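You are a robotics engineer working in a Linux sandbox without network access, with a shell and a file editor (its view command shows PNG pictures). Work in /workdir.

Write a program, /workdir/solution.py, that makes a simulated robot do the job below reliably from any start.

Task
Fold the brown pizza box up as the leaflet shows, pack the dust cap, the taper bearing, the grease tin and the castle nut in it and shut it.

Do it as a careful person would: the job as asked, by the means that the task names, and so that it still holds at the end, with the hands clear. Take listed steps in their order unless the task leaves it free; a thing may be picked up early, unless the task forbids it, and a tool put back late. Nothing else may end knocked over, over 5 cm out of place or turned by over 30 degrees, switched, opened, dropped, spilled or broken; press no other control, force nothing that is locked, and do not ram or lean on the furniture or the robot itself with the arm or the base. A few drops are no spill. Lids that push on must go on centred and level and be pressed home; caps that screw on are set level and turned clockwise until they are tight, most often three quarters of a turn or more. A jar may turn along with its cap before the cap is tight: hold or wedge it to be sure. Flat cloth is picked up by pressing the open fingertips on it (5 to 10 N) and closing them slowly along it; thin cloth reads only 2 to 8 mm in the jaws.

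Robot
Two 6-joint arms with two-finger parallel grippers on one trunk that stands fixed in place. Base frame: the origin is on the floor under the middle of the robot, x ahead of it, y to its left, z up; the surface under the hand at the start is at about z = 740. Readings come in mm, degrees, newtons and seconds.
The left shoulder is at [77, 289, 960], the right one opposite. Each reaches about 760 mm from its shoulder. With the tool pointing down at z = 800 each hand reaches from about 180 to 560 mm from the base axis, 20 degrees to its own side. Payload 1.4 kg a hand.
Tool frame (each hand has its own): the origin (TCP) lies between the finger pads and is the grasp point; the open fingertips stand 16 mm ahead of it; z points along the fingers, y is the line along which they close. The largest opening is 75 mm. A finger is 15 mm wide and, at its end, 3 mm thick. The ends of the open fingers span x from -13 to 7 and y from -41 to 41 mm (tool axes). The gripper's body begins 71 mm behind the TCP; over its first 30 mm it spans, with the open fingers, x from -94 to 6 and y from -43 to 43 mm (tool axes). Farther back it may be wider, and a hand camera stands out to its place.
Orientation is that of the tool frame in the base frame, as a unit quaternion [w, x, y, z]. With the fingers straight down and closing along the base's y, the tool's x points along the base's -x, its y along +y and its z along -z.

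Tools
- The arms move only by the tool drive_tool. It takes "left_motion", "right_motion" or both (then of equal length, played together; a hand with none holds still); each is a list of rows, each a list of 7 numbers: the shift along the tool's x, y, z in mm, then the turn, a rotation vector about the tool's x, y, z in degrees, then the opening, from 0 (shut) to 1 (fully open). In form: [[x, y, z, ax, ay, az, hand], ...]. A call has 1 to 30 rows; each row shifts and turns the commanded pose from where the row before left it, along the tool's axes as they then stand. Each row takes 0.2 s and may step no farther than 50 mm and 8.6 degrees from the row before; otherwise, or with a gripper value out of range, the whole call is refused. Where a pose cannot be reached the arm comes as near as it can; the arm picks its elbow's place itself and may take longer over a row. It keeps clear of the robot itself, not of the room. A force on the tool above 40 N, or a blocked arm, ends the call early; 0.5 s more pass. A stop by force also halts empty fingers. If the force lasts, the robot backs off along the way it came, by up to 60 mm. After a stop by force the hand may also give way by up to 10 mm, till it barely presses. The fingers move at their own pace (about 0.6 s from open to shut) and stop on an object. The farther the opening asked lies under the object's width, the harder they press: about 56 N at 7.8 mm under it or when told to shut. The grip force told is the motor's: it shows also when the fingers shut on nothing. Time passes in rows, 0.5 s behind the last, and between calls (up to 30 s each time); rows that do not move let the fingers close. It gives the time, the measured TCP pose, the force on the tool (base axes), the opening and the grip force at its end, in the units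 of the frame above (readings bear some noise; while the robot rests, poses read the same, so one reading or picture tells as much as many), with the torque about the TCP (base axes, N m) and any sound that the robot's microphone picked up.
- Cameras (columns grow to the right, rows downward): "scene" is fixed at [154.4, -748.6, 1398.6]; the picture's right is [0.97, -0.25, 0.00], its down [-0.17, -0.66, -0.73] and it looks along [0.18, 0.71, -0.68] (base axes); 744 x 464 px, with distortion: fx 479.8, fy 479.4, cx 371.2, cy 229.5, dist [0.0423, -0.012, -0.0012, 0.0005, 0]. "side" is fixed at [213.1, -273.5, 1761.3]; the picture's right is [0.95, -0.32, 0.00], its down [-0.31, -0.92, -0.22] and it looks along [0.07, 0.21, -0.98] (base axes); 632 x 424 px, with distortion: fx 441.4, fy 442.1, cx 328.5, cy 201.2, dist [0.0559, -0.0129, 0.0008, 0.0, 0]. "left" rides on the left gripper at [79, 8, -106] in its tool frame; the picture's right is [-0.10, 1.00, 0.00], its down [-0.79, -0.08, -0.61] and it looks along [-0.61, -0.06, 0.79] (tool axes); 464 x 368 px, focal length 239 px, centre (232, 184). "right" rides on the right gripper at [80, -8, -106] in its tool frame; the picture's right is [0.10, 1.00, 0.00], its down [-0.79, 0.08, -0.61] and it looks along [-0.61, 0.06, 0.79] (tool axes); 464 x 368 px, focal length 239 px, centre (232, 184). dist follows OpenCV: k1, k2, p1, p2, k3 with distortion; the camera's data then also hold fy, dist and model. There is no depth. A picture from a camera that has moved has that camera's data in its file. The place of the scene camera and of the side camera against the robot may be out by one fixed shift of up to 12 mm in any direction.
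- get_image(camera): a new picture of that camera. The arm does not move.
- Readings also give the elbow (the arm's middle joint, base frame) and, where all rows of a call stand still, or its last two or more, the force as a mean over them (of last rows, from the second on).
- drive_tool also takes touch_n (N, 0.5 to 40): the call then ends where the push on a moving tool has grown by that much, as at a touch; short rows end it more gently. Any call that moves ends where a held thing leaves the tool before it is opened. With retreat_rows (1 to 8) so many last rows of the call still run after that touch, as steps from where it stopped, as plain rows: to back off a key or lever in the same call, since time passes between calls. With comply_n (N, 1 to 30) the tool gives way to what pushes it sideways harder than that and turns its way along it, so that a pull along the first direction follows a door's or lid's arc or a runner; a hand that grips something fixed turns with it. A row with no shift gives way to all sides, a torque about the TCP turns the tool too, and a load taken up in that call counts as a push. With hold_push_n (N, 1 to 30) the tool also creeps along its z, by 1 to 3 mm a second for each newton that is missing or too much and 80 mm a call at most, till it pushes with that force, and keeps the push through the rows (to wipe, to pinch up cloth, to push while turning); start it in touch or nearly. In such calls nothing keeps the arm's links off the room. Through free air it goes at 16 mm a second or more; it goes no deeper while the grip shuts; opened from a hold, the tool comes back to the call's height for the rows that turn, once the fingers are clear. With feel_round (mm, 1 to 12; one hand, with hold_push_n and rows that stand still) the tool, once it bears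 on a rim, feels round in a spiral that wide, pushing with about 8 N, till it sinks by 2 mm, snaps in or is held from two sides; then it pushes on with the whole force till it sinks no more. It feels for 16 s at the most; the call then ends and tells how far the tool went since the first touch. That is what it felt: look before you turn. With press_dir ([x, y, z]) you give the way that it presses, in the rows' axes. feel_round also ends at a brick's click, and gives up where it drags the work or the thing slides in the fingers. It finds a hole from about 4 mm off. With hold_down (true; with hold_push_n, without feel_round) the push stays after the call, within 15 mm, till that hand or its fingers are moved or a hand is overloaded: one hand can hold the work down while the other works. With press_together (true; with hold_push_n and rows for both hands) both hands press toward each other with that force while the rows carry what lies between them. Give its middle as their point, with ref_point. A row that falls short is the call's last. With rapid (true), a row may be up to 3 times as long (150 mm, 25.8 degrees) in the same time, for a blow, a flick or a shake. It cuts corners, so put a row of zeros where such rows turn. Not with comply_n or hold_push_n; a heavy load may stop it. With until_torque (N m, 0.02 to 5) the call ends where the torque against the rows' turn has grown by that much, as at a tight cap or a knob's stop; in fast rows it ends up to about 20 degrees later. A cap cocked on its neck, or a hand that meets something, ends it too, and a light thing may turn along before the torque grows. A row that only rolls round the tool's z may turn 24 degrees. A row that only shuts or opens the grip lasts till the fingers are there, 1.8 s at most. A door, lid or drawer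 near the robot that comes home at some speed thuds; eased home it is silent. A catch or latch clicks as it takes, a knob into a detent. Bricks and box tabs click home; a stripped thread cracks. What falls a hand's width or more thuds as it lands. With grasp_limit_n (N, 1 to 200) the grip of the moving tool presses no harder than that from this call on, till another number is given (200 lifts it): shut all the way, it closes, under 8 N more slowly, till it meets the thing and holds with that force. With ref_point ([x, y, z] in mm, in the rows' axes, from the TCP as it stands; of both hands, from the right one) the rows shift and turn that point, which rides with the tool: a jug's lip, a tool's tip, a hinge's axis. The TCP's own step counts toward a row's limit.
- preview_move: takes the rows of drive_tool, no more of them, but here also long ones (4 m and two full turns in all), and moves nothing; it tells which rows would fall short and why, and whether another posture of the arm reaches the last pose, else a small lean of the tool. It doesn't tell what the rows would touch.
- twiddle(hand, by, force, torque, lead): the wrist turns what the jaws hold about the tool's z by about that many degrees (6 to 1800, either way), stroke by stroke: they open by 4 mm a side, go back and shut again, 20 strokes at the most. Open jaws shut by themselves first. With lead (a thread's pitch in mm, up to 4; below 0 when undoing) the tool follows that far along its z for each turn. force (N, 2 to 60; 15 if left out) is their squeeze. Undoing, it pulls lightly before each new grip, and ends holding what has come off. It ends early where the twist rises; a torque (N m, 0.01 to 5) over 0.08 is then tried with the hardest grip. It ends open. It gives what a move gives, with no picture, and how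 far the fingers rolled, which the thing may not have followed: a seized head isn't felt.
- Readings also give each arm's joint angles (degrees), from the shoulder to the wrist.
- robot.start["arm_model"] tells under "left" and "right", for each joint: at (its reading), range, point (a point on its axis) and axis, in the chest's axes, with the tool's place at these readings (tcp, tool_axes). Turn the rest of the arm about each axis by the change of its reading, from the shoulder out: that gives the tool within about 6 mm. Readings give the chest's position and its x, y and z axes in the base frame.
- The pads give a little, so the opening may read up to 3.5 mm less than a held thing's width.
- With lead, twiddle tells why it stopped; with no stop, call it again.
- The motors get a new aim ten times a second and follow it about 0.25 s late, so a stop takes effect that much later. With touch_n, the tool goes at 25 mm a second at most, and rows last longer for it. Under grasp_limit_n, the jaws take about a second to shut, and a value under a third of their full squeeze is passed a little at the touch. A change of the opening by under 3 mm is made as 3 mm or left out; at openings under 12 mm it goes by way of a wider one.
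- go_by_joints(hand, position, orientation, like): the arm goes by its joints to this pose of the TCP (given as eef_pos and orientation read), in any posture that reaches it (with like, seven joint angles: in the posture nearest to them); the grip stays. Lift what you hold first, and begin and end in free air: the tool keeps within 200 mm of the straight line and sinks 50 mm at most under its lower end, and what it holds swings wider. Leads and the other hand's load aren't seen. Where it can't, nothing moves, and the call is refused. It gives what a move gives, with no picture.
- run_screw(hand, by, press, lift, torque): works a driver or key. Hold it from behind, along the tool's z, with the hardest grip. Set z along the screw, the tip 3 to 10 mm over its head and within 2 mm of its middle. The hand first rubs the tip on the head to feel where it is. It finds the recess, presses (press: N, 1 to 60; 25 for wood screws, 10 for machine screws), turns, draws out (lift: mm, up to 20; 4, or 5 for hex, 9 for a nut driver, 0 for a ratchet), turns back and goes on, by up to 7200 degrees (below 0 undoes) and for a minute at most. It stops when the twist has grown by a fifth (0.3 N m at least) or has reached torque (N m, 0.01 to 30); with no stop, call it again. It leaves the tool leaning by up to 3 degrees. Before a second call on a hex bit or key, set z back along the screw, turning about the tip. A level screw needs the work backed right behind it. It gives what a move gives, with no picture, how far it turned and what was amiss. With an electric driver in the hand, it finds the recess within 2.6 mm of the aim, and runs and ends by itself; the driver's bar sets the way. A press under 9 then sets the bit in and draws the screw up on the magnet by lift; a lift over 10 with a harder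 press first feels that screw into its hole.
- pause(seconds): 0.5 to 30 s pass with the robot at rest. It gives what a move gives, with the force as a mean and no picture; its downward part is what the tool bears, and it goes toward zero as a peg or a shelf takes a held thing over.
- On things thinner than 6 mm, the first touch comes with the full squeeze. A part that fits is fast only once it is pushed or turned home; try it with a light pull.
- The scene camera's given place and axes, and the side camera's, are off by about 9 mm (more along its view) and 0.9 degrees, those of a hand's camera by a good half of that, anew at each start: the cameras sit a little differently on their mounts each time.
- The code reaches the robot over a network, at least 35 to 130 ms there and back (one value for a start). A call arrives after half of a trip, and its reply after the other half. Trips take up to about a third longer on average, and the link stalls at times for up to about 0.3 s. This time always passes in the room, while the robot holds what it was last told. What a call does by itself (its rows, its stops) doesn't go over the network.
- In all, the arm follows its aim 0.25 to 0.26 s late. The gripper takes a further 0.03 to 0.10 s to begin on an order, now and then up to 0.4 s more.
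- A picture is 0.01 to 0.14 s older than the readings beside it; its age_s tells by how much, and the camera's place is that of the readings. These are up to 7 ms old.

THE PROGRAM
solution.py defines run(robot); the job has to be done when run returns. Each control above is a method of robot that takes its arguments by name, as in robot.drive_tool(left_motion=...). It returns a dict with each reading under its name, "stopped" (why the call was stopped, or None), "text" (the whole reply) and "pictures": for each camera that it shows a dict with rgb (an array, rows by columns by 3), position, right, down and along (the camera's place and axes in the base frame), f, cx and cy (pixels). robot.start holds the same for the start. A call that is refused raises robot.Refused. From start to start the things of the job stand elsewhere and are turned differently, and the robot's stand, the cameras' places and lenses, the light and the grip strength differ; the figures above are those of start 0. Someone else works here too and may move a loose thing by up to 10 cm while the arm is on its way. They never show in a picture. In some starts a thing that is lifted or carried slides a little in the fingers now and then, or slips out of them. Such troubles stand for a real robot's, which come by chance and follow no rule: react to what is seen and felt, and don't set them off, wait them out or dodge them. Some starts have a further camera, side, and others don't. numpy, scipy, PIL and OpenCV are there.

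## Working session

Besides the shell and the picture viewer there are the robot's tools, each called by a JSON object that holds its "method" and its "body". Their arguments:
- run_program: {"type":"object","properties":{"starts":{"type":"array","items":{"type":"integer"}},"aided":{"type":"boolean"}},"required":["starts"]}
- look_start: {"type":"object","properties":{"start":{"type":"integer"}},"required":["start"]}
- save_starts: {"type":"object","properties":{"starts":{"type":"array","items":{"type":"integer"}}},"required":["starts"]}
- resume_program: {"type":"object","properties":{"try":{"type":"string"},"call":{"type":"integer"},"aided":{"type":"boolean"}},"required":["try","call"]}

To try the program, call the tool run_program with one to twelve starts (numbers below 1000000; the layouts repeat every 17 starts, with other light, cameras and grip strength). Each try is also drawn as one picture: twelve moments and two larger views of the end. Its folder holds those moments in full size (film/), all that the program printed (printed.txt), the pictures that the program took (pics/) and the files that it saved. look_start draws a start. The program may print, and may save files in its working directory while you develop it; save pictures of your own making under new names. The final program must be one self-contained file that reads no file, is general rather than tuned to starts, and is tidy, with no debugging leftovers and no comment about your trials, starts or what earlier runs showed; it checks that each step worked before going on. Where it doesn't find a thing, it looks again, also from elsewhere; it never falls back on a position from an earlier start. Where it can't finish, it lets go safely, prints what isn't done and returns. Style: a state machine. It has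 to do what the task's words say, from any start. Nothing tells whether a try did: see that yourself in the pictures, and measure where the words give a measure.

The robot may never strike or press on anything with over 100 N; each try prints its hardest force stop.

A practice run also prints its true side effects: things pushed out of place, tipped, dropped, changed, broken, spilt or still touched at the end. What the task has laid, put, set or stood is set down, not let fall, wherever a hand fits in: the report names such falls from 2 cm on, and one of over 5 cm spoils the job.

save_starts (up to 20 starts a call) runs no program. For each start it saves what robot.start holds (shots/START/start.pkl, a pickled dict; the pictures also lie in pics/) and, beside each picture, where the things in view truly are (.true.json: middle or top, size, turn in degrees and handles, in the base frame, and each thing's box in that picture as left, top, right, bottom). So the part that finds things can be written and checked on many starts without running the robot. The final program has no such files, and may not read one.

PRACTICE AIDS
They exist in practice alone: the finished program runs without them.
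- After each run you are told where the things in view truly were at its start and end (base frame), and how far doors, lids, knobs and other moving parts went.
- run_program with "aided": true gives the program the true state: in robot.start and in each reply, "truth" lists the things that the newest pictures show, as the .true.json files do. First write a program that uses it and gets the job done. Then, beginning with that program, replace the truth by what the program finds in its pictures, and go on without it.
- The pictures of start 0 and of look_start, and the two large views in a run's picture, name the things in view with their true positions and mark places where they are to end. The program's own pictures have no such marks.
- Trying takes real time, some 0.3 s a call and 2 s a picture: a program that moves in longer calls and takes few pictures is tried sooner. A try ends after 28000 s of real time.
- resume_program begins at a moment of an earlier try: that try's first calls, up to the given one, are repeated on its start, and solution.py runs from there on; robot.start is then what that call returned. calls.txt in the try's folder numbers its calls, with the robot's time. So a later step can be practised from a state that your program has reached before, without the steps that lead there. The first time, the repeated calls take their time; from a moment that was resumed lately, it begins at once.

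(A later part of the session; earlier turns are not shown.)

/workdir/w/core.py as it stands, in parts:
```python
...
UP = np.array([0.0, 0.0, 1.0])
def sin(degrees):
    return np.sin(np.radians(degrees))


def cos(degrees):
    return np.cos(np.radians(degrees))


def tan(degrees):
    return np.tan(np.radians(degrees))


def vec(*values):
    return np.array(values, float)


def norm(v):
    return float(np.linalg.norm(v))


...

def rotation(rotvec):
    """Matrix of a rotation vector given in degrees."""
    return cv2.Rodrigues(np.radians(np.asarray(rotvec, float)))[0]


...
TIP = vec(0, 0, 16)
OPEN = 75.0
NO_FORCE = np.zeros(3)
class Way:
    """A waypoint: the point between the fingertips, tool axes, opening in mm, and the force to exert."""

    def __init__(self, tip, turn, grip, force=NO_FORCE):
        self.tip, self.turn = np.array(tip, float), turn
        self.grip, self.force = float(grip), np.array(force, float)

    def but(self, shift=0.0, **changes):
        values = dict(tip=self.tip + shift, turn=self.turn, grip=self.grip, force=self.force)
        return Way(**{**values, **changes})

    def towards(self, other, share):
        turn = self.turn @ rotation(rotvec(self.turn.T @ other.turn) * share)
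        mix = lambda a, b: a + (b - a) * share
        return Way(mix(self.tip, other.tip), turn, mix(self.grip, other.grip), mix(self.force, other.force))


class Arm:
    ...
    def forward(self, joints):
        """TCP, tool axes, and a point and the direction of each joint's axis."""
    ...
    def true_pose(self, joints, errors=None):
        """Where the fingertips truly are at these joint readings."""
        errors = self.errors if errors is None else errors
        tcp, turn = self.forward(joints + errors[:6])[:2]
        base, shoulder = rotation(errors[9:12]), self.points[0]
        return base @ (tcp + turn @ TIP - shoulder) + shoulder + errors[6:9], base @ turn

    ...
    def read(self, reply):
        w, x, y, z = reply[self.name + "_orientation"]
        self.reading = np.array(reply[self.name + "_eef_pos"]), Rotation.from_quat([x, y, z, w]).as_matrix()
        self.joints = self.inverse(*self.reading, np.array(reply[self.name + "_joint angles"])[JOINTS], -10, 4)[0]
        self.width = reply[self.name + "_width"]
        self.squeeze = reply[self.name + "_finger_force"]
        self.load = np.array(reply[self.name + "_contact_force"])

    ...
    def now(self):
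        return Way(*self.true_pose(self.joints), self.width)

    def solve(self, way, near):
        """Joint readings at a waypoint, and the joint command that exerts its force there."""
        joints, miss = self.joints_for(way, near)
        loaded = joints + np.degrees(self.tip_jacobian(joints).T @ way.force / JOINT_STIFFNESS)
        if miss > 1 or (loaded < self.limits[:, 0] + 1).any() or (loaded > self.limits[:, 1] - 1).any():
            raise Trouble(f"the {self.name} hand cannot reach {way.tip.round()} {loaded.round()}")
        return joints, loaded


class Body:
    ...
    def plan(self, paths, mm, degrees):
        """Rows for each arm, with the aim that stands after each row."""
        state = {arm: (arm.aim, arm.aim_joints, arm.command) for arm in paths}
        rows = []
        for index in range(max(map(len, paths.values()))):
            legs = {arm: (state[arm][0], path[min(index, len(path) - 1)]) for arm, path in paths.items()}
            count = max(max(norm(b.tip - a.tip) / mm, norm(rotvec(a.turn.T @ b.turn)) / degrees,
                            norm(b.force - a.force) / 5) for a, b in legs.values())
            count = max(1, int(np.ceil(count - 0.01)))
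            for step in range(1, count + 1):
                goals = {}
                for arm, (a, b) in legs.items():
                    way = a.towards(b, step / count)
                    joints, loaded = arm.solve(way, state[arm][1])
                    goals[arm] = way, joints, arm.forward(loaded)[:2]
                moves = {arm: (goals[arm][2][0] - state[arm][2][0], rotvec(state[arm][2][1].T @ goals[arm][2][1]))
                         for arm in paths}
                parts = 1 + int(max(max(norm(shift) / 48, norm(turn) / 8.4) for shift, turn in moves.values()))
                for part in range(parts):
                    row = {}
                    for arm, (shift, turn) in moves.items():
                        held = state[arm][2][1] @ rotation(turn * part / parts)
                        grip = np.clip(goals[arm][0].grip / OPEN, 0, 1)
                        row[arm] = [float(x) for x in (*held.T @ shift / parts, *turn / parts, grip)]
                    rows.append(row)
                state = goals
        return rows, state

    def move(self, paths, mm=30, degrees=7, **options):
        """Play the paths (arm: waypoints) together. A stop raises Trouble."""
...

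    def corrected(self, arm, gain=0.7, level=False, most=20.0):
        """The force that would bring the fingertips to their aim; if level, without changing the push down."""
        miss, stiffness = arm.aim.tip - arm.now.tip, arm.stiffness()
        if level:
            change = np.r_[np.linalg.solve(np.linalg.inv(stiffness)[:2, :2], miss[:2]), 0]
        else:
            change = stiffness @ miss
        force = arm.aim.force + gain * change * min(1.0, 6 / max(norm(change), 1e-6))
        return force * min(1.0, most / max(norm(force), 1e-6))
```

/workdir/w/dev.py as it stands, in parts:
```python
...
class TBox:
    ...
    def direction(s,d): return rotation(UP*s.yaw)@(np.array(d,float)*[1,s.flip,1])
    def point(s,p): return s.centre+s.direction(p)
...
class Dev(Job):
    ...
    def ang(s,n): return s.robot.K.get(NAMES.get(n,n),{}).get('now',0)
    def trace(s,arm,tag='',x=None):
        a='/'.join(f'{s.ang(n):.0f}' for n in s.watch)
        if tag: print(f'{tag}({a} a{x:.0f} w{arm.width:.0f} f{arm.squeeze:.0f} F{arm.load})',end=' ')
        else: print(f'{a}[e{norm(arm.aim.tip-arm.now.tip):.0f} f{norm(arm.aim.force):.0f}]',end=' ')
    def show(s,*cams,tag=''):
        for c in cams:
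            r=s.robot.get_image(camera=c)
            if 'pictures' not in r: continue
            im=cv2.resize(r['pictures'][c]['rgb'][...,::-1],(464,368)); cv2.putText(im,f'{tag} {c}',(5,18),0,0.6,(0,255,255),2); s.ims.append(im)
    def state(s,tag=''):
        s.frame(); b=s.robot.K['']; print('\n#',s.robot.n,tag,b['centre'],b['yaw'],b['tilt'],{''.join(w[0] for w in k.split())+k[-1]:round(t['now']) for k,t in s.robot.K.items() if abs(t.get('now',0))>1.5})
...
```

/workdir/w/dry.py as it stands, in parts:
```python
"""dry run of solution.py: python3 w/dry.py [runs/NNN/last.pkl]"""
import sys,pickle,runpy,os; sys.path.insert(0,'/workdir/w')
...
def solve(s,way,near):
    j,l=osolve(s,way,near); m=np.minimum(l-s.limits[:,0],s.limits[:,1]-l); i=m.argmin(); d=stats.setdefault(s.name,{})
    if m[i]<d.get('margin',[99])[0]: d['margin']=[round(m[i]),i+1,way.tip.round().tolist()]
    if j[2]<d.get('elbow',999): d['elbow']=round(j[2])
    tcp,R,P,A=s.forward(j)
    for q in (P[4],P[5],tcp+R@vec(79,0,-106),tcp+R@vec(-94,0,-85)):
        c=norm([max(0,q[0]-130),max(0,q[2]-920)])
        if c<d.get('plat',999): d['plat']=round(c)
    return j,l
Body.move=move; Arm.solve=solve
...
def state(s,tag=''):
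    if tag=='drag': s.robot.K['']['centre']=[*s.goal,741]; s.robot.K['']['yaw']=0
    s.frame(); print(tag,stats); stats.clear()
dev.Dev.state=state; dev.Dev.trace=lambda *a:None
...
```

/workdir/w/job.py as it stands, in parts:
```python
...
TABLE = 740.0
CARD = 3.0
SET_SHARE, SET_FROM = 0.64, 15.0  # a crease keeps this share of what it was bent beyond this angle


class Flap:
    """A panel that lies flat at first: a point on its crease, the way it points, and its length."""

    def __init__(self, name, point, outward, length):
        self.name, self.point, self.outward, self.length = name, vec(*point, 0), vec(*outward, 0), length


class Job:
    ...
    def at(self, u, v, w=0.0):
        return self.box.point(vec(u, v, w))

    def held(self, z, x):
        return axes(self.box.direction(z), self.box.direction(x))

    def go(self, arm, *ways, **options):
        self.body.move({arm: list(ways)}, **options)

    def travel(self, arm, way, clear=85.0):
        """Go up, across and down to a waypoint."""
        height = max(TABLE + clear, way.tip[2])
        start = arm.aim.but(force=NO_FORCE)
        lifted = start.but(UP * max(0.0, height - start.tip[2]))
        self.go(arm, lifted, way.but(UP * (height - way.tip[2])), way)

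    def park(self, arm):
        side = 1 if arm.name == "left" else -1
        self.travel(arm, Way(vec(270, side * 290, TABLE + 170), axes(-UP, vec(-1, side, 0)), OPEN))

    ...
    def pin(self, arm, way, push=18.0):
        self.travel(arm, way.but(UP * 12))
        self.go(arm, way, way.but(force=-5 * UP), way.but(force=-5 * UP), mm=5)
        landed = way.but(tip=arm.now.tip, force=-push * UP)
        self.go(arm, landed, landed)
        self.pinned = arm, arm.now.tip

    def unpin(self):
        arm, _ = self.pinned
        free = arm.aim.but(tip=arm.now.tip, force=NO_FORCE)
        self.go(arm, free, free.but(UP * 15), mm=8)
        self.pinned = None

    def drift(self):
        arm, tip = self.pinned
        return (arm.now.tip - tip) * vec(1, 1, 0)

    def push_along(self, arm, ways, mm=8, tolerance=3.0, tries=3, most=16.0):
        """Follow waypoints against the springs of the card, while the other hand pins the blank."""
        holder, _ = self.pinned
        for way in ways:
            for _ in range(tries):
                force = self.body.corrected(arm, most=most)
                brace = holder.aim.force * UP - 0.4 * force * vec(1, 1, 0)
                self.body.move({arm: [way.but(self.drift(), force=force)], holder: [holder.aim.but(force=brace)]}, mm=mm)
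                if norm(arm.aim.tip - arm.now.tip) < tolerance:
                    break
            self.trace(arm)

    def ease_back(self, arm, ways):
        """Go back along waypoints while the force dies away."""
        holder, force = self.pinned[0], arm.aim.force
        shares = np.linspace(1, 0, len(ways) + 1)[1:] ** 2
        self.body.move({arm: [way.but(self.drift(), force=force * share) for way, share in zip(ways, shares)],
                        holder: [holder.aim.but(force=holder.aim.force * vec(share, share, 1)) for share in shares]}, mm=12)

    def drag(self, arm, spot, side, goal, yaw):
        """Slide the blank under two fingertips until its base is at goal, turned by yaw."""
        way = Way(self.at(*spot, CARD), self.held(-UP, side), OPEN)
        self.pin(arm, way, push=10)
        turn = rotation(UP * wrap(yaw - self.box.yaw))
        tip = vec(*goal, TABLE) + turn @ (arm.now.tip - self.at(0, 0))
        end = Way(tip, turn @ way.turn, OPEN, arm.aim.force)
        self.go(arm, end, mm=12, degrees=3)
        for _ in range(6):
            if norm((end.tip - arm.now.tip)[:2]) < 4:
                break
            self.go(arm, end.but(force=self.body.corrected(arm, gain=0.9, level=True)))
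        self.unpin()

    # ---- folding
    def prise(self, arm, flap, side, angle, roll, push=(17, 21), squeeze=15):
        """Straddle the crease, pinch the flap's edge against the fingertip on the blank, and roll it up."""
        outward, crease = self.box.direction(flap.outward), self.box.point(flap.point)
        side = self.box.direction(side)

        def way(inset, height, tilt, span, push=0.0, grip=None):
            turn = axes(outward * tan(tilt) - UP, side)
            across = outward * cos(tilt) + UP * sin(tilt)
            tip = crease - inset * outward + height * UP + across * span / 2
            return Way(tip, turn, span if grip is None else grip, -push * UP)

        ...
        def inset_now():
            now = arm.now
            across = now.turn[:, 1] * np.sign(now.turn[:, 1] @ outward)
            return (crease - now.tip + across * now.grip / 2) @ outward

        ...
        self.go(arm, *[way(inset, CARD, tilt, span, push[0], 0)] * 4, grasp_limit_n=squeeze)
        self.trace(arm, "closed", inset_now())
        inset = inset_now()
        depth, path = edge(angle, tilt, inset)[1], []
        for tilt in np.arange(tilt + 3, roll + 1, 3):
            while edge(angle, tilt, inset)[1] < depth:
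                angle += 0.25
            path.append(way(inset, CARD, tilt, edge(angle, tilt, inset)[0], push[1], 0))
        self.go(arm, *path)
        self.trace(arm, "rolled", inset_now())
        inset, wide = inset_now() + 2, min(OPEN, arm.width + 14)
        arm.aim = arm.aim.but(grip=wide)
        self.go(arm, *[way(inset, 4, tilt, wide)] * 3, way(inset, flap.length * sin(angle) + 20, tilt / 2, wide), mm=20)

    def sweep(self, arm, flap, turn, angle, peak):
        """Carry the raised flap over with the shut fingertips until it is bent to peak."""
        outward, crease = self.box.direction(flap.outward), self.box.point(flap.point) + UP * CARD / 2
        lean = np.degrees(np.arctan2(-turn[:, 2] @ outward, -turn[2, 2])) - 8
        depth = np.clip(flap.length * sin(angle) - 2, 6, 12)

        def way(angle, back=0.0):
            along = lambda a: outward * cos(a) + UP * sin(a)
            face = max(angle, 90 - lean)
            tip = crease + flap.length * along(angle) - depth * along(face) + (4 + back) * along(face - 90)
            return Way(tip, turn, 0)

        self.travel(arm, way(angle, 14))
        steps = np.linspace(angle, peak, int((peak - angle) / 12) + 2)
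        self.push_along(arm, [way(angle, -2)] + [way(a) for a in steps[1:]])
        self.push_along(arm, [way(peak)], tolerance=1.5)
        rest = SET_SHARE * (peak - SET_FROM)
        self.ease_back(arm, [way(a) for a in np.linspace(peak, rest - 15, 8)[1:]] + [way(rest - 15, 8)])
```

View /workdir/w/o.png

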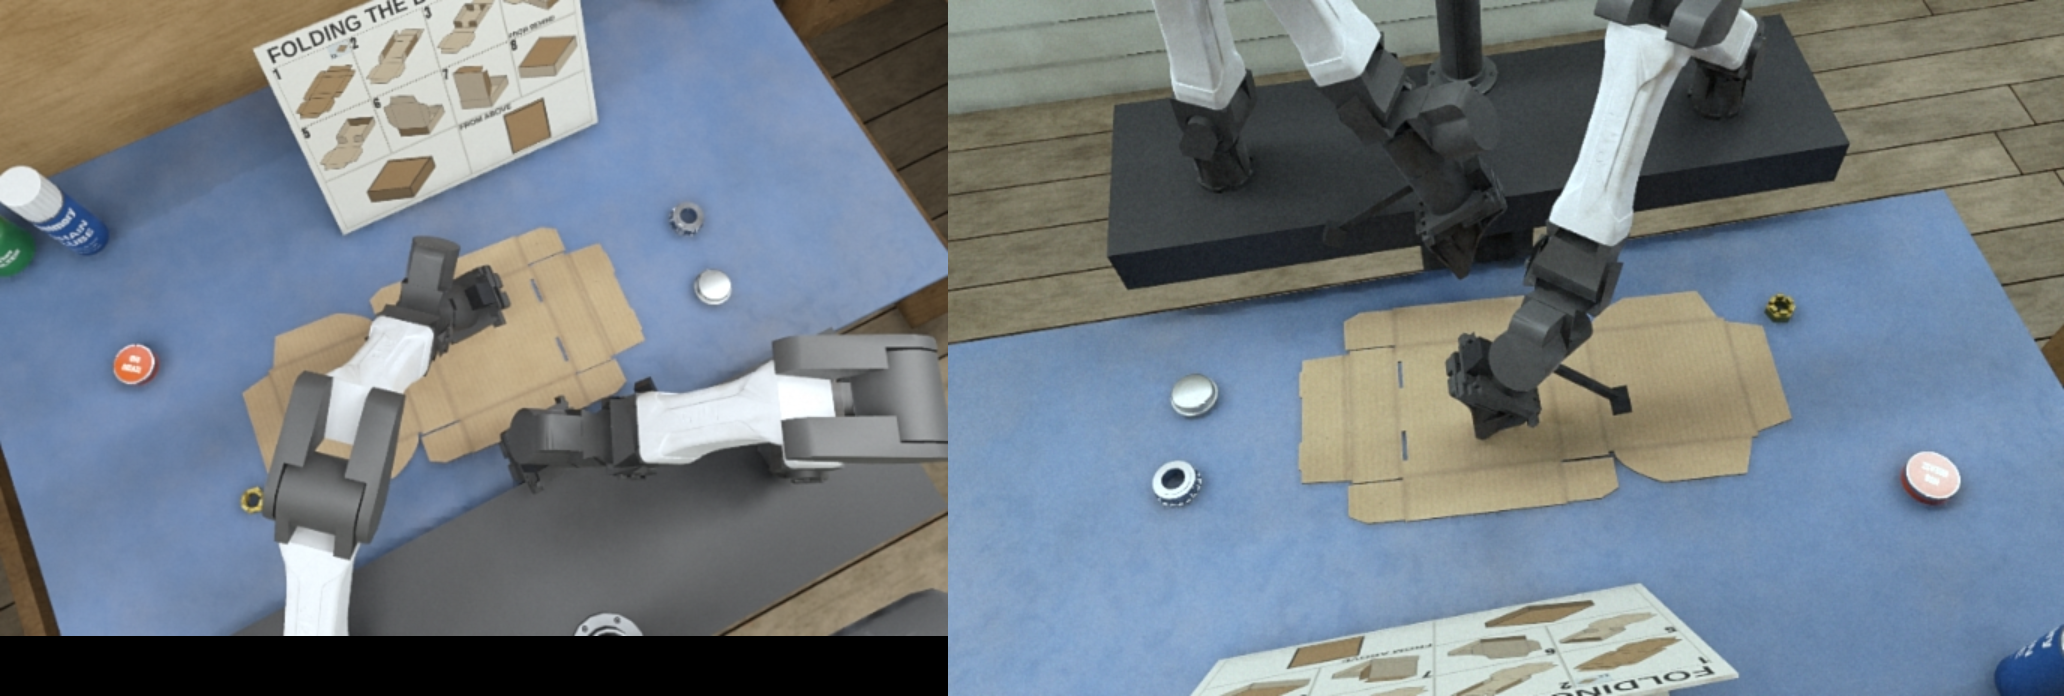

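```bash
cd /workdir; cat > /tmp/p.py <<'E'
import json,numpy as np,cv2
p=json.load(open('runs/028_start7/pics/038_scene.json')); p=p.get('camera',p) if isinstance(p.get('camera'),dict) else p
print({k:v for k,v in p.items()})
def ray(u,v):
    K=np.array([[p['f'],0,p['cx']],[0,p.get('fy',p['f']),p['cy']],[0,0,1]]); x,y=cv2.undistortPoints(np.array([[[u,v]]],float),K,np.array(p['dist'])).ravel()
    return np.array(p['right'])*x+np.array(p['down'])*y+np.array(p['along'])
o=np.array(p['position'])
for z in (860,880,900):
  print(z,[ (o+ray(*q)*(z-o[2])/ray(*q)[2]).round()[:2].tolist() for q in [(182.7,113),(513,65),(106.7,170.7),(599.3,94.7),(110.7,70),(554.7,11.3)]])
for z in (800,820,840): print(z,(o+ray(120,192)*(z-o[2])/ray(120,192)[2]).round())
E
python3 /tmp/p.py; python3 -c "
import pickle
for s in (0,3,7,14):
  d=pickle.load(open(f'/workdir/shots/{s}/start.pkl','rb')); print(s,d['chest position'],d['arm_model']['right']['point'][:2])"
```

```text
{'position': [876.6, -104.0, 1681.5], 'right': [0.1833, 0.9831, 0.0], 'down': [0.8326, -0.1553, -0.5316], 'along': [-0.5226, 0.0975, -0.847], 'f': 615.0, 'cx': 371.2, 'cy': 229.5, 'fy': 614.5, 'dist': [0.0423, -0.012, -0.0012, 0.0005, 0], 'model': 'radial', 'age_s': 0.133}
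860 [[68.0, -294.0], [59.0, 320.0], [176.0, -421.0], [162.0, 449.0], [-64.0, -422.0], [-71.0, 447.0]]
880 [[87.0, -290.0], [79.0, 310.0], [193.0, -413.0], [180.0, 436.0], [-41.0, -414.0], [-47.0, 433.0]]
900 [[107.0, -285.0], [99.0, 299.0], [210.0, -406.0], [197.0, 423.0], [-18.0, -407.0], [-24.0, 420.0]]
800 [ 176. -420.  800.]
820 [ 192. -413.  820.]
840 [ 208. -406.  840.]
0 [0.1, 0.0, 960.1] [[60.0, -300.0, -40.9], [77.7, -290.6, 0.0]]
3 [0.0, -0.0, 960.0] [[60.0, -300.0, -40.9], [79.0, -293.8, 0.0]]
7 [0.0, -0.1, 960.1] [[60.0, -300.0, -40.9], [79.1, -294.0, 0.0]]
14 [0.0, 0.1, 960.1] [[60.0, -300.0, -40.9], [78.5, -292.4, 0.0]]
```

```bash
cd /workdir
cat > /tmp/p.py <<'E'
import sys,pickle; sys.path.insert(0,'/workdir/w')
from dev import *
st,cal=pickle.load(open('/workdir/w/cal7.pkl','rb')); a=Arm(st,'right'); a.errors=np.array(cal['right'][:12])
tcp,R,P,A=a.forward(a.zero); print((P-tcp)@R); print(A@R)
a.read(pickle.load(open('runs/028_start7/last.pkl','rb'))); n=a.now; print(n.tip,n.turn.round(2)*100, a.reading[0])
for x in(-94,6):
  for y in(-43,43):
    for z in(-71,-101): print((x,y,z),n.tip+n.turn@vec(x,y,z-16))
E
python3 /tmp/p.py
```

```text
[[ 279.9 -100.1   35.1]
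 [ 261.   -94.1   -5.9]
 [ 196.4  -73.7 -261. ]
 [ -44.     0.2 -240.3]
 [ -81.7   11.7 -166.3]
 [ -44.     0.1 -131.1]]
[[ 0.   0.  -1. ]
 [ 0.3  1.   0. ]
 [ 0.3  1.   0. ]
 [ 0.3  1.   0. ]
 [ 1.  -0.3  0. ]
 [-0.   0.   1. ]]
[215.6 -44.3 790. ] [[  8. -96.  27.]
 [-90.   5.  43.]
 [-42. -27. -86.]] [222.  -72.3 793.7]
(-94, -43, -71) [226.7   1.5 916.6]
(-94, -43, -101) [218.8 -11.3 942.5]
(-94, 43, -71) [144.1   5.6 893.2]
(-94, 43, -101) [136.1  -7.2 919.1]
(6, -43, -71) [234.3 -88.8 874.4]
(6, -43, -101) [ 226.3 -101.6  900.3]
(6, 43, -71) [151.6 -84.8 851. ]
(6, 43, -101) [143.6 -97.6 876.9]
```

```bash
cd /workdir; python3 - <<'E'
s=open('w/job.py').read()
a=s.index("    def push_along"); b=s.index("    def ease_back")
s=s[:a]+'''    def push_along(self, arm, ways, stride=2, tolerance=4.0, tries=2):
        """Follow waypoints against the springs of the card, while the other hand pins the blank."""
        holder, _ = self.pinned
        for first in range(0, len(ways), stride):
            leg = ways[first:first + stride]
            for _ in range(tries):
                self.trim = limited(self.trim + self.body.correction(arm), 10)
                path = [way.but(self.drift(), force=way.force + self.trim) for way in leg]
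                brace = [holder.aim.but(force=holder.aim.force * UP - 0.4 * way.force * LEVEL) for way in path]
                self.body.move({arm: path, holder: brace}, mm=10)
                leg = leg[-1:]
                if norm(arm.aim.tip - arm.now.tip) < tolerance:
                    break
            self.trace(arm)

'''+s[b:]
s=s.replace("self.go(arm, end.but(force=self.body.corrected(arm, gain=0.9, level=True)))","self.go(arm, end.but(force=arm.aim.force + self.body.correction(arm, gain=0.9, level=True)))")
s=s.replace("self.pinned = arm, arm.now.tip\n","self.pinned, self.trim = (arm, arm.now.tip), NO_FORCE\n")
s=s.replace("CARD = 3.0\n","CARD = 3.0\nLEVEL = vec(1, 1, 0)\nCREASE = 0.0355  # N mm per degree and mm of crease\n")
s=s.replace("def __init__(self, name, point, outward, length):\n        self.name, self.point, self.outward, self.length = name, vec(*point, 0), vec(*outward, 0), length",
"def __init__(self, name, point, outward, length, width):\n        self.name, self.point, self.outward = name, vec(*point, 0), vec(*outward, 0)\n        self.length, self.width = length, width")
s=s.replace("    def go(self, arm,",'''    def leaning(self, side, lean, outward=(0, 0, 0), tilt=0.0):
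        """Tool axes for a hand that leans to its camera's side, and tilts outward."""
        return self.held(-UP - vec(*side) * tan(lean) - vec(*outward) * tan(tilt) / cos(lean), side)

    def go(self, arm,''')
s=s.replace("        self.travel(arm, way.but(UP * 12))\n","        way = way.but(UP * toe(way.turn))\n        self.travel(arm, way.but(UP * 12))\n")
s=s.replace("class Flap:",'''def toe(turn):
    """How far the lowest corner of a fingertip lies below its middle."""
    return 5.5 * abs(turn[2, 0])


def moment(angle, width):
    """What it takes, in N mm, to bend a crease this far for the first time."""
    return CREASE * width * (angle - SET_SHARE * max(0.0, angle - SET_FROM))


class Flap:''')
a=s.index("    def sweep")
s=s[:a]+'''    def sweep(self, arm, flap, side, angle, peak, lean=39, tilt=7):
        """Carry the raised flap over on the pad of the outer finger until it is bent to peak."""
        outward, crease = self.box.direction(flap.outward), self.box.point(flap.point) + UP * CARD / 2
        turn = self.leaning(side, lean, flap.outward, tilt)
        across = turn[:, 1] * np.sign(turn[:, 1] @ outward)
        along = lambda a: outward * cos(a) + UP * sin(a)
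        first_depth = min(12.0, flap.length * sin(angle) + CARD / 2 - toe(turn) - 1)

        def way(a, back=0.0):
            face, depth = max(a, 90 - tilt), np.interp(a, (50, 85), (first_depth, 12))
            grip = np.interp(a, (40, 100), (OPEN, 36))
            finger = crease + flap.length * along(a) - depth * along(face) + (CARD / 2 + back) * along(face - 90)
            lift = (moment(a, flap.width) - moment(angle, flap.width) * np.interp(a, (angle, 30), (1, 0))) / (flap.length - 6)
            force = lift * along(a + 90) - np.interp(a, (35, 65), (5, 0)) * along(a)
            return Way(finger - across * grip / 2, turn, grip, NO_FORCE if back else force)

        self.travel(arm, way(angle, 9))
        self.push_along(arm, [way(angle, 1), way(angle)], tries=1)
        self.push_along(arm, [way(a) for a in np.linspace(angle, peak, int((peak - angle) / 9) + 1)[1:]])
        self.push_along(arm, [way(peak)], tolerance=1.5, tries=4)
        rest = SET_SHARE * (peak - SET_FROM)
        self.ease_back(arm, [way(a) for a in np.linspace(peak, rest - 10, 7)[1:]] + [way(rest - 10, 6)])
'''
open('w/job.py','w').write(s)
s=open('w/core.py').read()
a=s.index("    def corrected")
s=s[:a]+'''    def correction(self, arm, gain=0.7, level=False):
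        """The added force that would bring the fingertips to their aim; if level, without any push down."""
        miss, stiffness = arm.aim.tip - arm.now.tip, arm.stiffness()
        if level:
            return limited(gain * np.r_[np.linalg.solve(np.linalg.inv(stiffness)[:2, :2], miss[:2]), 0], 5)
        return limited(gain * stiffness @ miss, 4)
'''
s=s.replace("def rotation(rotvec):",'''def limited(v, most):
    return v * min(1.0, most / max(norm(v), 1e-9))


def rotation(rotvec):''')
open('w/core.py','w').write(s)
s=open('w/dry.py').read()
a=s.index("    tcp,R,P,A=s.forward(j)"); b=s.index("    return j,l")
s=s[:a]+'''    C=cloud(s,j); s.C=C
    def rec(k,c):
        if c<d.get(k,[999])[0]: d[k]=[round(c),way.tip.round().tolist()]
    rec('plat',(np.linalg.norm(np.c_[np.maximum(0,C[:,0]-170),np.maximum(0,np.abs(C[:,2]-830)-30)],axis=1)-C[:,3]).min())
    rec('table',(C[8:,2]-C[8:,3]).min()-740)
    for o in ARMS:
        if o is not s and hasattr(o,'C'): rec('hands',(np.linalg.norm(C[:,None,:3]-o.C[None,:,:3],axis=2)-C[:,None,3]-o.C[None,:,3]).min())
    if s not in ARMS: ARMS.append(s)
'''+s[b:]
s=s.replace("def solve(",'''ARMS=[]
def cloud(s,j):
    tcp,R,P,A=s.forward(j+s.errors[:6]); tip,T=s.true_pose(j); P=(P-tcp)@R@T.T+tip-T@TIP; o=tip-T@TIP
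    pts=[(x,y,z,r) for y in(-38,38) for x,z,r in((0,10,6),(-12,-12,10),(-45,-36,12),(-5,-36,12))]
    pts+=[(x,y,z,12) for x in(-82,-44,-6) for y in(-40,0,40) for z in(-65,-92)]+[(85,0,-115,24),(40,0,-120,12),(-44,0,-130,34),(-44,0,-165,38)]
    C=[np.r_[o+T@np.array(p[:3]),p[3]] for p in pts]+[np.r_[P[3]+(P[2]-P[3])*t,38] for t in np.linspace(0,1,6)]+[np.r_[P[4],32]]
    return np.array(C)
def solve(''')
s=s.replace("print(tag,stats); stats.clear()","print(tag,*[f'\\n   {k} {v}'.replace('.0','').replace('np.int64','') for k,v in stats.items()]); stats.clear()")
open('w/dry.py','w').write(s)
E
cat > solution.py <<'E'
import sys; sys.path.insert(0,'/workdir/w')
from dev import *
@wrap_run
def run(j):
    L,R=j.L,j.R; j.park(L); j.goal=(372,-60); F=(0,-1,0); B=(0,1,0)
    j.drag(R,(0,-10),F,j.goal,0); j.show('right'); j.state('drag')
    for name,s,push in (('near side',-1,(17,21)),('far side',1,(14,14))):
        j.watch=[name]; f=Flap(name,(84*s,-55),(s,0),51,172)
        j.prise(R,f,F,j.ang(name),20,push); j.show('right',tag=name); j.state(name)
        f=Flap(name,(84*s,-20),(s,0),51,172)
        j.travel(R,Way(j.at(100*s,-40,85),j.leaning(F,39),75))
        j.pin(L,Way(j.at(-10*s,45,3),j.leaning(B,39),70))
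        j.sweep(R,f,F,j.ang(name),152); j.show('right',tag=name); j.unpin(); j.park(L); j.state(name)
E
python3 w/dry.py
```

```text
drag 
   left {'margin': [4, (4), [261, 63, 993]], 'elbow': 81, 'plat': [86, [270, 290, 910]], 'table': [239, [270, 290, 910]]} 
   right {'margin': [12, (4), [433, -63, 825]], 'elbow': 55, 'plat': [150, [372, -70, 758]], 'table': [72, [433, -63, 743]], 'hands': [190, [372, -70, 758]]}
near side 
   right {'margin': [23, (4), [372, -70, 825]], 'elbow': 80, 'plat': [44, [271, -115, 752]], 'table': [58, [272, -115, 746]], 'hands': [179, [372, -70, 825]]}
near side 
   right {'margin': [24, (3), [263, -80, 749]], 'elbow': 105, 'plat': [24, [263, -80, 749]], 'table': [34, [263, -80, 749]], 'hands': [23, [340, -80, 764]]} 
   left {'margin': [22, (4), [270, 290, 910]], 'elbow': 92, 'plat': [86, [270, 290, 910]], 'table': [31, [382, -15, 746]], 'hands': [22, [382, -15, 791]]}
far side 
   right {'margin': [4, (4), [473, -115, 825]], 'elbow': 43, 'plat': [64, [296, -80, 805]], 'table': [58, [472, -115, 746]], 'hands': [239, [397, -100, 825]]}
far side 
   right {'margin': [19, (4), [481, -80, 825]], 'elbow': 57, 'plat': [192, [404, -80, 764]], 'table': [34, [481, -80, 749]], 'hands': [23, [404, -80, 764]]} 
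   left {'margin': [22, (4), [270, 290, 910]], 'elbow': 97, 'plat': [86, [270, 290, 910]], 'table': [31, [362, -15, 746]], 'hands': [22, [362, -15, 791]]}
end
```

{"method": "run_program", "body": {"starts": [7], "aided": true}}

```text
start 7: the program ran to its end; ended at 112 s after 80 calls; force stops 0; side effects: none; picture: runs/029_start7/film.png
truly, at the start (base frame, mm): brown pizza box middle [433.0, -53.0, 741.0], turned 0.0 degrees; dust cap middle [291.0, -372.0, 749.0], turned -15.0 degrees; brown pizza box inside top [433.0, -51.0, 743.0], turned 0.0 degrees; taper bearing middle [398.0, -391.0, 749.0], turned -2.0 degrees; grease tin middle [548.0, 400.0, 749.0], turned -127.0 degrees; castle nut middle [306.0, 323.0, 749.0], turned 110.0 degrees; brown pizza box left front ear middle [323.0, -167.0, 741.0], turned to -0.0 degrees (shut 90.0, open 0.0); brown pizza box wall top middle [433.0, -196.0, 741.0], turned to -0.0 degrees (shut 90.0, open 0.0); brown pizza box front wall middle [433.0, -168.0, 741.0], turned to -0.0 degrees (shut 90.0, open 0.0); brown pizza box inner wall middle [432.0, -225.0, 741.0], turned to -0.0 degrees (shut 90.0, open 0.0); brown pizza box left side middle [323.0, -52.0, 741.0], turned to 0.0 degrees (shut 90.0, open 0.0); brown pizza box left back ear middle [324.0, 62.0, 741.0], turned to 0.0 degrees (shut 90.0, open 0.0); brown pizza box right front ear middle [542.0, -168.0, 741.0], turned to -0.0 degrees (shut 90.0, open 0.0); brown pizza box left lid wing middle [335.0, 175.0, 741.0], turned to 0.0 degrees (shut 90.0, open 0.0); brown pizza box back wall middle [434.0, 62.0, 741.0], turned to -0.0 degrees (shut 90.0, open 0.0); brown pizza box right side middle [543.0, -53.0, 741.0], turned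 to 0.0 degrees (shut 90.0, open 0.0)
truly, at the end (base frame, mm): brown pizza box middle [381.0, -61.0, 742.0], turned -4.0 degrees; dust cap middle [291.0, -372.0, 749.0], turned -15.0 degrees; brown pizza box inside top [381.0, -59.0, 743.0], turned -4.0 degrees; taper bearing middle [398.0, -391.0, 749.0], turned -2.0 degrees; grease tin middle [548.0, 400.0, 749.0], turned -127.0 degrees; castle nut middle [306.0, 323.0, 749.0], turned 110.0 degrees; brown pizza box right side middle [490.0, -68.0, 744.0], turned to 6.6 degrees (shut 90.0, open 0.0); brown pizza box right front ear middle [483.0, -183.0, 744.0], turned to -0.0 degrees (shut 90.0, open 0.0); brown pizza box front wall middle [374.0, -175.0, 742.0], turned to 0.0 degrees (shut 90.0, open 0.0); brown pizza box wall top middle [372.0, -204.0, 742.0], turned to -0.0 degrees (shut 90.0, open 0.0); brown pizza box right back ear middle [497.0, 46.0, 744.0], turned to 0.0 degrees (shut 90.0, open 0.0); brown pizza box inner wall middle [370.0, -233.0, 742.0], turned to -0.0 degrees (shut 90.0, open 0.0); brown pizza box back wall middle [388.0, 54.0, 742.0], turned to 0.0 degrees (shut 90.0, open 0.0); brown pizza box left side middle [272.0, -54.0, 746.0], turned to 9.3 degrees (shut 90.0, open 0.0); brown pizza box left front ear middle [265.0, -169.0, 746.0], turned to 0.0 degrees (shut 90.0, open 0.0); brown pizza box left lid wing middle [296.0, 172.0, 742.0], turned to 0.0 degrees (shut 90.0, open 0.0)
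truly, parts that move: brown pizza box left front ear turns from 90 (shut) to 0 (open) degrees: -0 at the start, -0 to -0 on the way, 0 at the end; brown pizza box wall top turns from 90 (shut) to 0 (open) degrees: -0 at the start, -0 to -0 on the way, -0 at the end; brown pizza box front wall turns from 90 (shut) to 0 (open) degrees: -0 at the start, -0 to -0 on the way, 0 at the end; brown pizza box inner wall turns from 90 (shut) to 0 (open) degrees: -0 at the start, -0 to -0 on the way, -0 at the end; brown pizza box left side turns from 90 (shut) to 0 (open) degrees: 0 at the start, 0 to 28.6 on the way, 9.3 at the end; brown pizza box left back ear turns from 90 (shut) to 0 (open) degrees: 0 at the start, 0 to 0.1 on the way, 0.1 at the end; brown pizza box right front ear turns from 90 (shut) to 0 (open) degrees: -0 at the start, -0 to -0 on the way, -0 at the end; brown pizza box left lid wing turns from 90 (shut) to 0 (open) degrees: 0 at the start, 0 to 0 on the way, 0 at the end

# 10 drag [381.0, -57.0, 742.0] -3.0 0 {}
closed(0 a14 w69 f16 F[-4.9 -0.1 20.5]) rolled(29 a14 w66 f12 F[-0.9  3.7 24.4]) 
# 16 near side [379.0, -57.0, 742.0] -4.0 0 {'lse': 8}
9[e4 f7] 22[e3 f10] 9[e8 f3] 9[e3 f1] 9[e4 f3] 9[e4 f6] 9[e3 f4] 9[e3 f0] 9[e2 f2] 9[e1 f2] 
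# 41 near side [380.0, -59.0, 742.0] -3.0 0 {'lse': 9}
closed(0 a21 w72 f17 F[ 3.   3.7 20.7]) rolled(6 a21 w49 f0 F[-1.1  1.4 19.5]) 
# 47 far side [380.0, -59.0, 742.0] -3.0 0 {'lse': 9, 'rse': 6}
6[e2 f5] 18[e5 f6] 7[e7 f4] 7[e2 f1] 7[e3 f1] 7[e3 f1] 7[e4 f1] 7[e4 f1] 7[e2 f1] 7[e3 f2] 
# 76 far side [381.0, -61.0, 742.0] -4.0 0 {'lse': 9, 'rse': 7}

# 80 end [381.0, -61.0, 742.0] -4.0 0 {'lse': 9, 'rse': 7}
```

```bash
cd /workdir; cat > solution.py <<'E'
import sys; sys.path.insert(0,'/workdir/w')
from dev import *
@wrap_run
def run(j):
    L,R=j.L,j.R; F=(0,-1,0); B=(0,1,0); j.show('scene')
    for name,s,pre in (('near side',-1,9),('far side',1,9)):
        j.watch=[name]; flap=Flap(name,(84*s,-20),(s,0),51,172)
        j.travel(R,Way(j.at(100*s,-40,85),j.leaning(F,39),75))
        j.pin(L,Way(j.at(-10*s,45,3),j.leaning(B,39),70))
        angle=j.ang(name); tilt=7; self=j
        outward, crease = self.box.direction(flap.outward), self.box.point(flap.point) + UP * CARD / 2
        turn = self.leaning(F, 39, flap.outward, tilt)
        across = turn[:, 1] * np.sign(turn[:, 1] @ outward)
        along = lambda a: outward * cos(a) + UP * sin(a)
        d0 = flap.length * sin(angle) + CARD / 2 - toe(turn) - 1
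        def way(a,back=0,pre=pre):
            finger = crease + flap.length * along(a) - d0 * along(83) + (CARD / 2 + back) * along(-7)
            lift = (moment(a, 172) - moment(angle, 172) * np.interp(a, (angle, 30), (1, 0))) / 50
            return Way(finger - across * 37.5, turn, 75, NO_FORCE if back else lift*along(a+90)-pre*along(a))
        def rep():
            n=R.now; f=n.tip+n.turn[:,1]*np.sign(n.turn[:,1]@outward)*n.grip/2-crease; a=j.ang(name)
            print(f'{a:.0f}: out{f@outward-51*cos(a):.1f} dep{51*sin(a)-f[2]:.1f} F{R.load@outward:.0f},{R.load[2]:.0f} dr{j.drift()@outward:.0f}|',end=' ')
        j.travel(R,way(angle,9)); rep(); j.go(R,way(angle,1)); rep()
        for a in [angle,angle,angle+4,angle+8,20,25,30,36,42,50]:
            w=way(a); j.body.move({R:[w.but(j.drift())],L:[L.aim.but(force=L.aim.force*UP-.4*w.force*LEVEL)]},mm=2.5); rep()
        j.show('right',tag=name); j.ease_back(R,[way(30),way(15),way(15,6)]); j.unpin(); j.park(L); j.state(name)
E
```

```text
(no output)
```

{"method": "resume_program", "body": {"try": "029_start7", "call": 76, "aided": true}}

```text
start 7: the program ran to its end; ended at 124 s after 10 calls; force stops 1, the hardest at 40 N; side effects: kit box is still touched; picture: runs/030_start7/film.png
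truly, at the start (base frame, mm): brown pizza box middle [433.0, -53.0, 741.0], turned 0.0 degrees; dust cap middle [291.0, -372.0, 749.0], turned -15.0 degrees; brown pizza box inside top [433.0, -51.0, 743.0], turned 0.0 degrees; taper bearing middle [398.0, -391.0, 749.0], turned -2.0 degrees; grease tin middle [548.0, 400.0, 749.0], turned -127.0 degrees; castle nut middle [306.0, 323.0, 749.0], turned 110.0 degrees; brown pizza box left front ear middle [323.0, -167.0, 741.0], turned to -0.0 degrees (shut 90.0, open 0.0); brown pizza box wall top middle [433.0, -196.0, 741.0], turned to -0.0 degrees (shut 90.0, open 0.0); brown pizza box front wall middle [433.0, -168.0, 741.0], turned to -0.0 degrees (shut 90.0, open 0.0); brown pizza box inner wall middle [432.0, -225.0, 741.0], turned to -0.0 degrees (shut 90.0, open 0.0); brown pizza box left side middle [323.0, -52.0, 741.0], turned to 0.0 degrees (shut 90.0, open 0.0); brown pizza box left back ear middle [324.0, 62.0, 741.0], turned to 0.0 degrees (shut 90.0, open 0.0); brown pizza box right front ear middle [542.0, -168.0, 741.0], turned to -0.0 degrees (shut 90.0, open 0.0); brown pizza box left lid wing middle [335.0, 175.0, 741.0], turned to 0.0 degrees (shut 90.0, open 0.0); brown pizza box back wall middle [434.0, 62.0, 741.0], turned to -0.0 degrees (shut 90.0, open 0.0); brown pizza box right side middle [543.0, -53.0, 741.0], turned to 0.0 degrees (shut 90.0, open 0.0)
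truly, at the end (base frame, mm): brown pizza box middle [381.0, -62.0, 741.0], turned -4.0 degrees; dust cap middle [291.0, -372.0, 749.0], turned -15.0 degrees; brown pizza box inside top [381.0, -60.0, 743.0], turned -4.0 degrees; taper bearing middle [398.0, -391.0, 749.0], turned -2.0 degrees; grease tin middle [548.0, 400.0, 749.0], turned -127.0 degrees; castle nut middle [306.0, 323.0, 749.0], turned 110.0 degrees; brown pizza box left side middle [272.0, -55.0, 746.0], turned to 9.3 degrees (shut 90.0, open 0.0); brown pizza box back wall middle [389.0, 52.0, 741.0], turned to 0.0 degrees (shut 90.0, open 0.0); brown pizza box left front ear middle [265.0, -170.0, 746.0], turned to 0.0 degrees (shut 90.0, open 0.0); brown pizza box right back ear middle [498.0, 45.0, 744.0], turned to 0.0 degrees (shut 90.0, open 0.0); brown pizza box right side middle [491.0, -69.0, 744.0], turned to 6.6 degrees (shut 90.0, open 0.0); brown pizza box left back ear middle [280.0, 59.0, 746.0], turned to 0.1 degrees (shut 90.0, open 0.0); brown pizza box front wall middle [374.0, -177.0, 742.0], turned to 0.0 degrees (shut 90.0, open 0.0); brown pizza box wall top middle [372.0, -206.0, 742.0], turned to -0.0 degrees (shut 90.0, open 0.0); brown pizza box lid middle [395.0, 162.0, 742.0], turned to -0.0 degrees (shut 90.0, open 0.0); brown pizza box inner wall middle [370.0, -234.0, 742.0], turned to -0.0 degrees (shut 90.0, open 0.0)
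truly, parts that move: brown pizza box left front ear turns from 90 (shut) to 0 (open) degrees: -0 at the start, -0 to -0 on the way, 0 at the end; brown pizza box wall top turns from 90 (shut) to 0 (open) degrees: -0 at the start, -0 to -0 on the way, -0 at the end; brown pizza box front wall turns from 90 (shut) to 0 (open) degrees: -0 at the start, -0 to -0 on the way, 0 at the end; brown pizza box inner wall turns from 90 (shut) to 0 (open) degrees: -0 at the start, -0 to -0 on the way, -0 at the end; brown pizza box left side turns from 90 (shut) to 0 (open) degrees: 0 at the start, 0 to 28.6 on the way, 9.3 at the end; brown pizza box left back ear turns from 90 (shut) to 0 (open) degrees: 0 at the start, 0 to 0.1 on the way, 0.1 at the end; brown pizza box right front ear turns from 90 (shut) to 0 (open) degrees: -0 at the start, -0 to -0 on the way, -0 at the end; brown pizza box left lid wing turns from 90 (shut) to 0 (open) degrees: 0 at the start, 0 to 0 on the way, 0 at the end

ERR Trouble('stopped in row 6 (right hand): the force on the tool passed its limit at 40 N (the readings are from after the stop); the commanded pose is now the measured one') [('run', 23), ('travel', 50), ('go', 43), ('move', 231)]

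# 10 end [381.0, -62.0, 741.0] -4.0 0 {'rse': 7, 'lse': 9}
```

```bash
cd /workdir; python3 - <<'E'
s=open('w/core.py').read()
s=s.replace('''and the force to exert."""

    def __init__(self, tip, turn, grip, force=NO_FORCE):
        self.tip, self.turn = np.array(tip, float), turn
''','''the force to exert,
    and the pace in mm per row at which it is approached."""

    def __init__(self, tip, turn, grip, force=NO_FORCE, pace=None):
        self.tip, self.turn, self.pace = np.array(tip, float), turn, pace
''')
s=s.replace("norm(b.tip - a.tip) / mm,","norm(b.tip - a.tip) / (b.pace or mm),")
open('w/core.py','w').write(s)
s=open('w/job.py').read()
s=s.replace("self.go(arm, lifted, way.but(UP * (height - way.tip[2])), way)","above = height - way.tip[2]\n        self.go(arm, lifted, way.but(UP * above), way.but(UP * min(above, 12.0)), way.but(pace=4))")
s=s.replace("push=(17, 21), squeeze=15)","push=(17, 21), squeeze=15, back=4)")
s=s.replace("def way(inset, height, tilt, span, push=0.0, grip=None):","def way(inset, height, tilt, span, push=0.0, grip=None):\n            pull = back if grip == 0 else 0.0")
s=s.replace("-push * UP)\n\n        def edge","-push * UP - pull * outward)\n\n        def edge")
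s=s.replace('''        self.go(arm, *path)
        self.trace(arm, "rolled", inset_now())
''','''        for part in (path[:-4], path[-4:-2], path[-2:]):
            self.go(arm, *part)
            self.trace(arm, "r", inset_now())
''')
s=s.replace("CARD / 2 - toe(turn) - 1)","CARD / 2 - toe(turn) - 4)")
s=s.replace("np.interp(a, (35, 65), (5, 0))","np.interp(a, (35, 65), (7, 0))")
s=s.replace("self.push_along(arm, [way(angle, 1), way(angle)], tries=1)","self.push_along(arm, [way(angle, 1), way(angle), way(angle), way(angle + 4).but(pace=2)], stride=4, tries=1)")
s=s.replace("path = [way.but(self.drift(), force=way.force + self.trim) for way in leg]","path = [way.but(self.drift(), force=way.force + self.trim, pace=way.pace) for way in leg]")
s=s.replace("return Way(finger - across * grip / 2, turn, grip, NO_FORCE if back else force)","return Way(finger - across * grip / 2, turn, grip, NO_FORCE if back else force, 3 if a < 50 else 9)")
s=s.replace("np.linspace(angle, peak, int","np.linspace(angle + 4, peak, int")
open('w/job.py','w').write(s)
E
cat > solution.py <<'E'
import sys; sys.path.insert(0,'/workdir/w')
from dev import *
@wrap_run
def run(j):
    L,R=j.L,j.R; j.park(L); j.goal=(372,-60); F=(0,-1,0); B=(0,1,0)
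    j.drag(R,(0,-10),F,j.goal,0); j.show('right'); j.state('drag')
    for name,s,push in (('near side',-1,(17,21)),('far side',1,(15,15))):
        j.watch=[name]; f=Flap(name,(84*s,-55),(s,0),51,172)
        for roll in (23,32):
            j.prise(R,f,F,j.ang(name),roll,push,squeeze=20); j.show('right',tag=name); j.state(name)
        f=Flap(name,(84*s,-20),(s,0),51,172)
        j.travel(R,Way(j.at(100*s,-40,85),j.leaning(F,39),75))
        j.pin(L,Way(j.at(-10*s,45,3),j.leaning(B,39),70))
        j.sweep(R,f,F,j.ang(name),152); j.show('right',tag=name); j.unpin(); j.park(L); j.state(name)
E
sed -i "s/print(f'{tag}({a} a{x:.0f} w{arm.width:.0f} f{arm.squeeze:.0f} F{arm.load})'/print(f'{tag}({a} a{x:.0f} w{arm.width:.0f} f{arm.squeeze:.0f} F{arm.load[2]:.0f})'/" w/dev.py
python3 w/dry.py | cut -c1-200
```

```text
drag 
   left {'margin': [4, (4), [261, 63, 993]], 'elbow': 81, 'plat': [86, [270, 290, 910]], 'table': [239, [270, 290, 910]]} 
   right {'margin': [12, (4), [433, -63, 825]], 'elbow': 55, 'plat': [150, [372, -70, 758]], 'table': [72, [433, -63, 743]], 'hands': [190, [372, -70, 758]]}
near side 
   right {'margin': [23, (4), [372, -70, 825]], 'elbow': 80, 'plat': [44, [271, -115, 756]], 'table': [55, [273, -115, 747]], 'hands': [179, [372, -70, 825]]}
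near side 
   right {'margin': [15, (4), [276, -115, 748]], 'elbow': 84, 'plat': [44, [271, -115, 756]], 'table': [45, [276, -115, 748]], 'hands': [203, [271, -115, 825]]}
near side 
   right {'margin': [20, (4), [276, -115, 825]], 'elbow': 99, 'plat': [24, [263, -80, 752]], 'table': [37, [266, -80, 752]], 'hands': [23, [340, -80, 764]]} 
   left {'margin': [22, (4), [270, 290, 910]], 'elbow': 92, 'plat': [86, [270, 290, 910]], 'table': [31, [382, -15, 746]], 'hands': [22, [382, -15, 791]]}
far side 
   right {'margin': [4, (4), [473, -115, 825]], 'elbow': 43, 'plat': [64, [296, -80, 806]], 'table': [55, [471, -115, 747]], 'hands': [239, [397, -100, 825]]}
far side 
   right {'margin': [4, (4), [473, -115, 825]], 'elbow': 43, 'plat': [171, [463, -115, 760]], 'table': [45, [468, -115, 748]], 'hands': [236, [463, -115, 760]]}
far side 
   right {'margin': [19, (4), [481, -80, 825]], 'elbow': 57, 'plat': [192, [404, -80, 764]], 'table': [37, [478, -80, 752]], 'hands': [23, [404, -80, 764]]} 
   left {'margin': [22, (4), [270, 290, 910]], 'elbow': 97, 'plat': [86, [270, 290, 910]], 'table': [31, [362, -15, 746]], 'hands': [22, [362, -15, 791]]}
end
```

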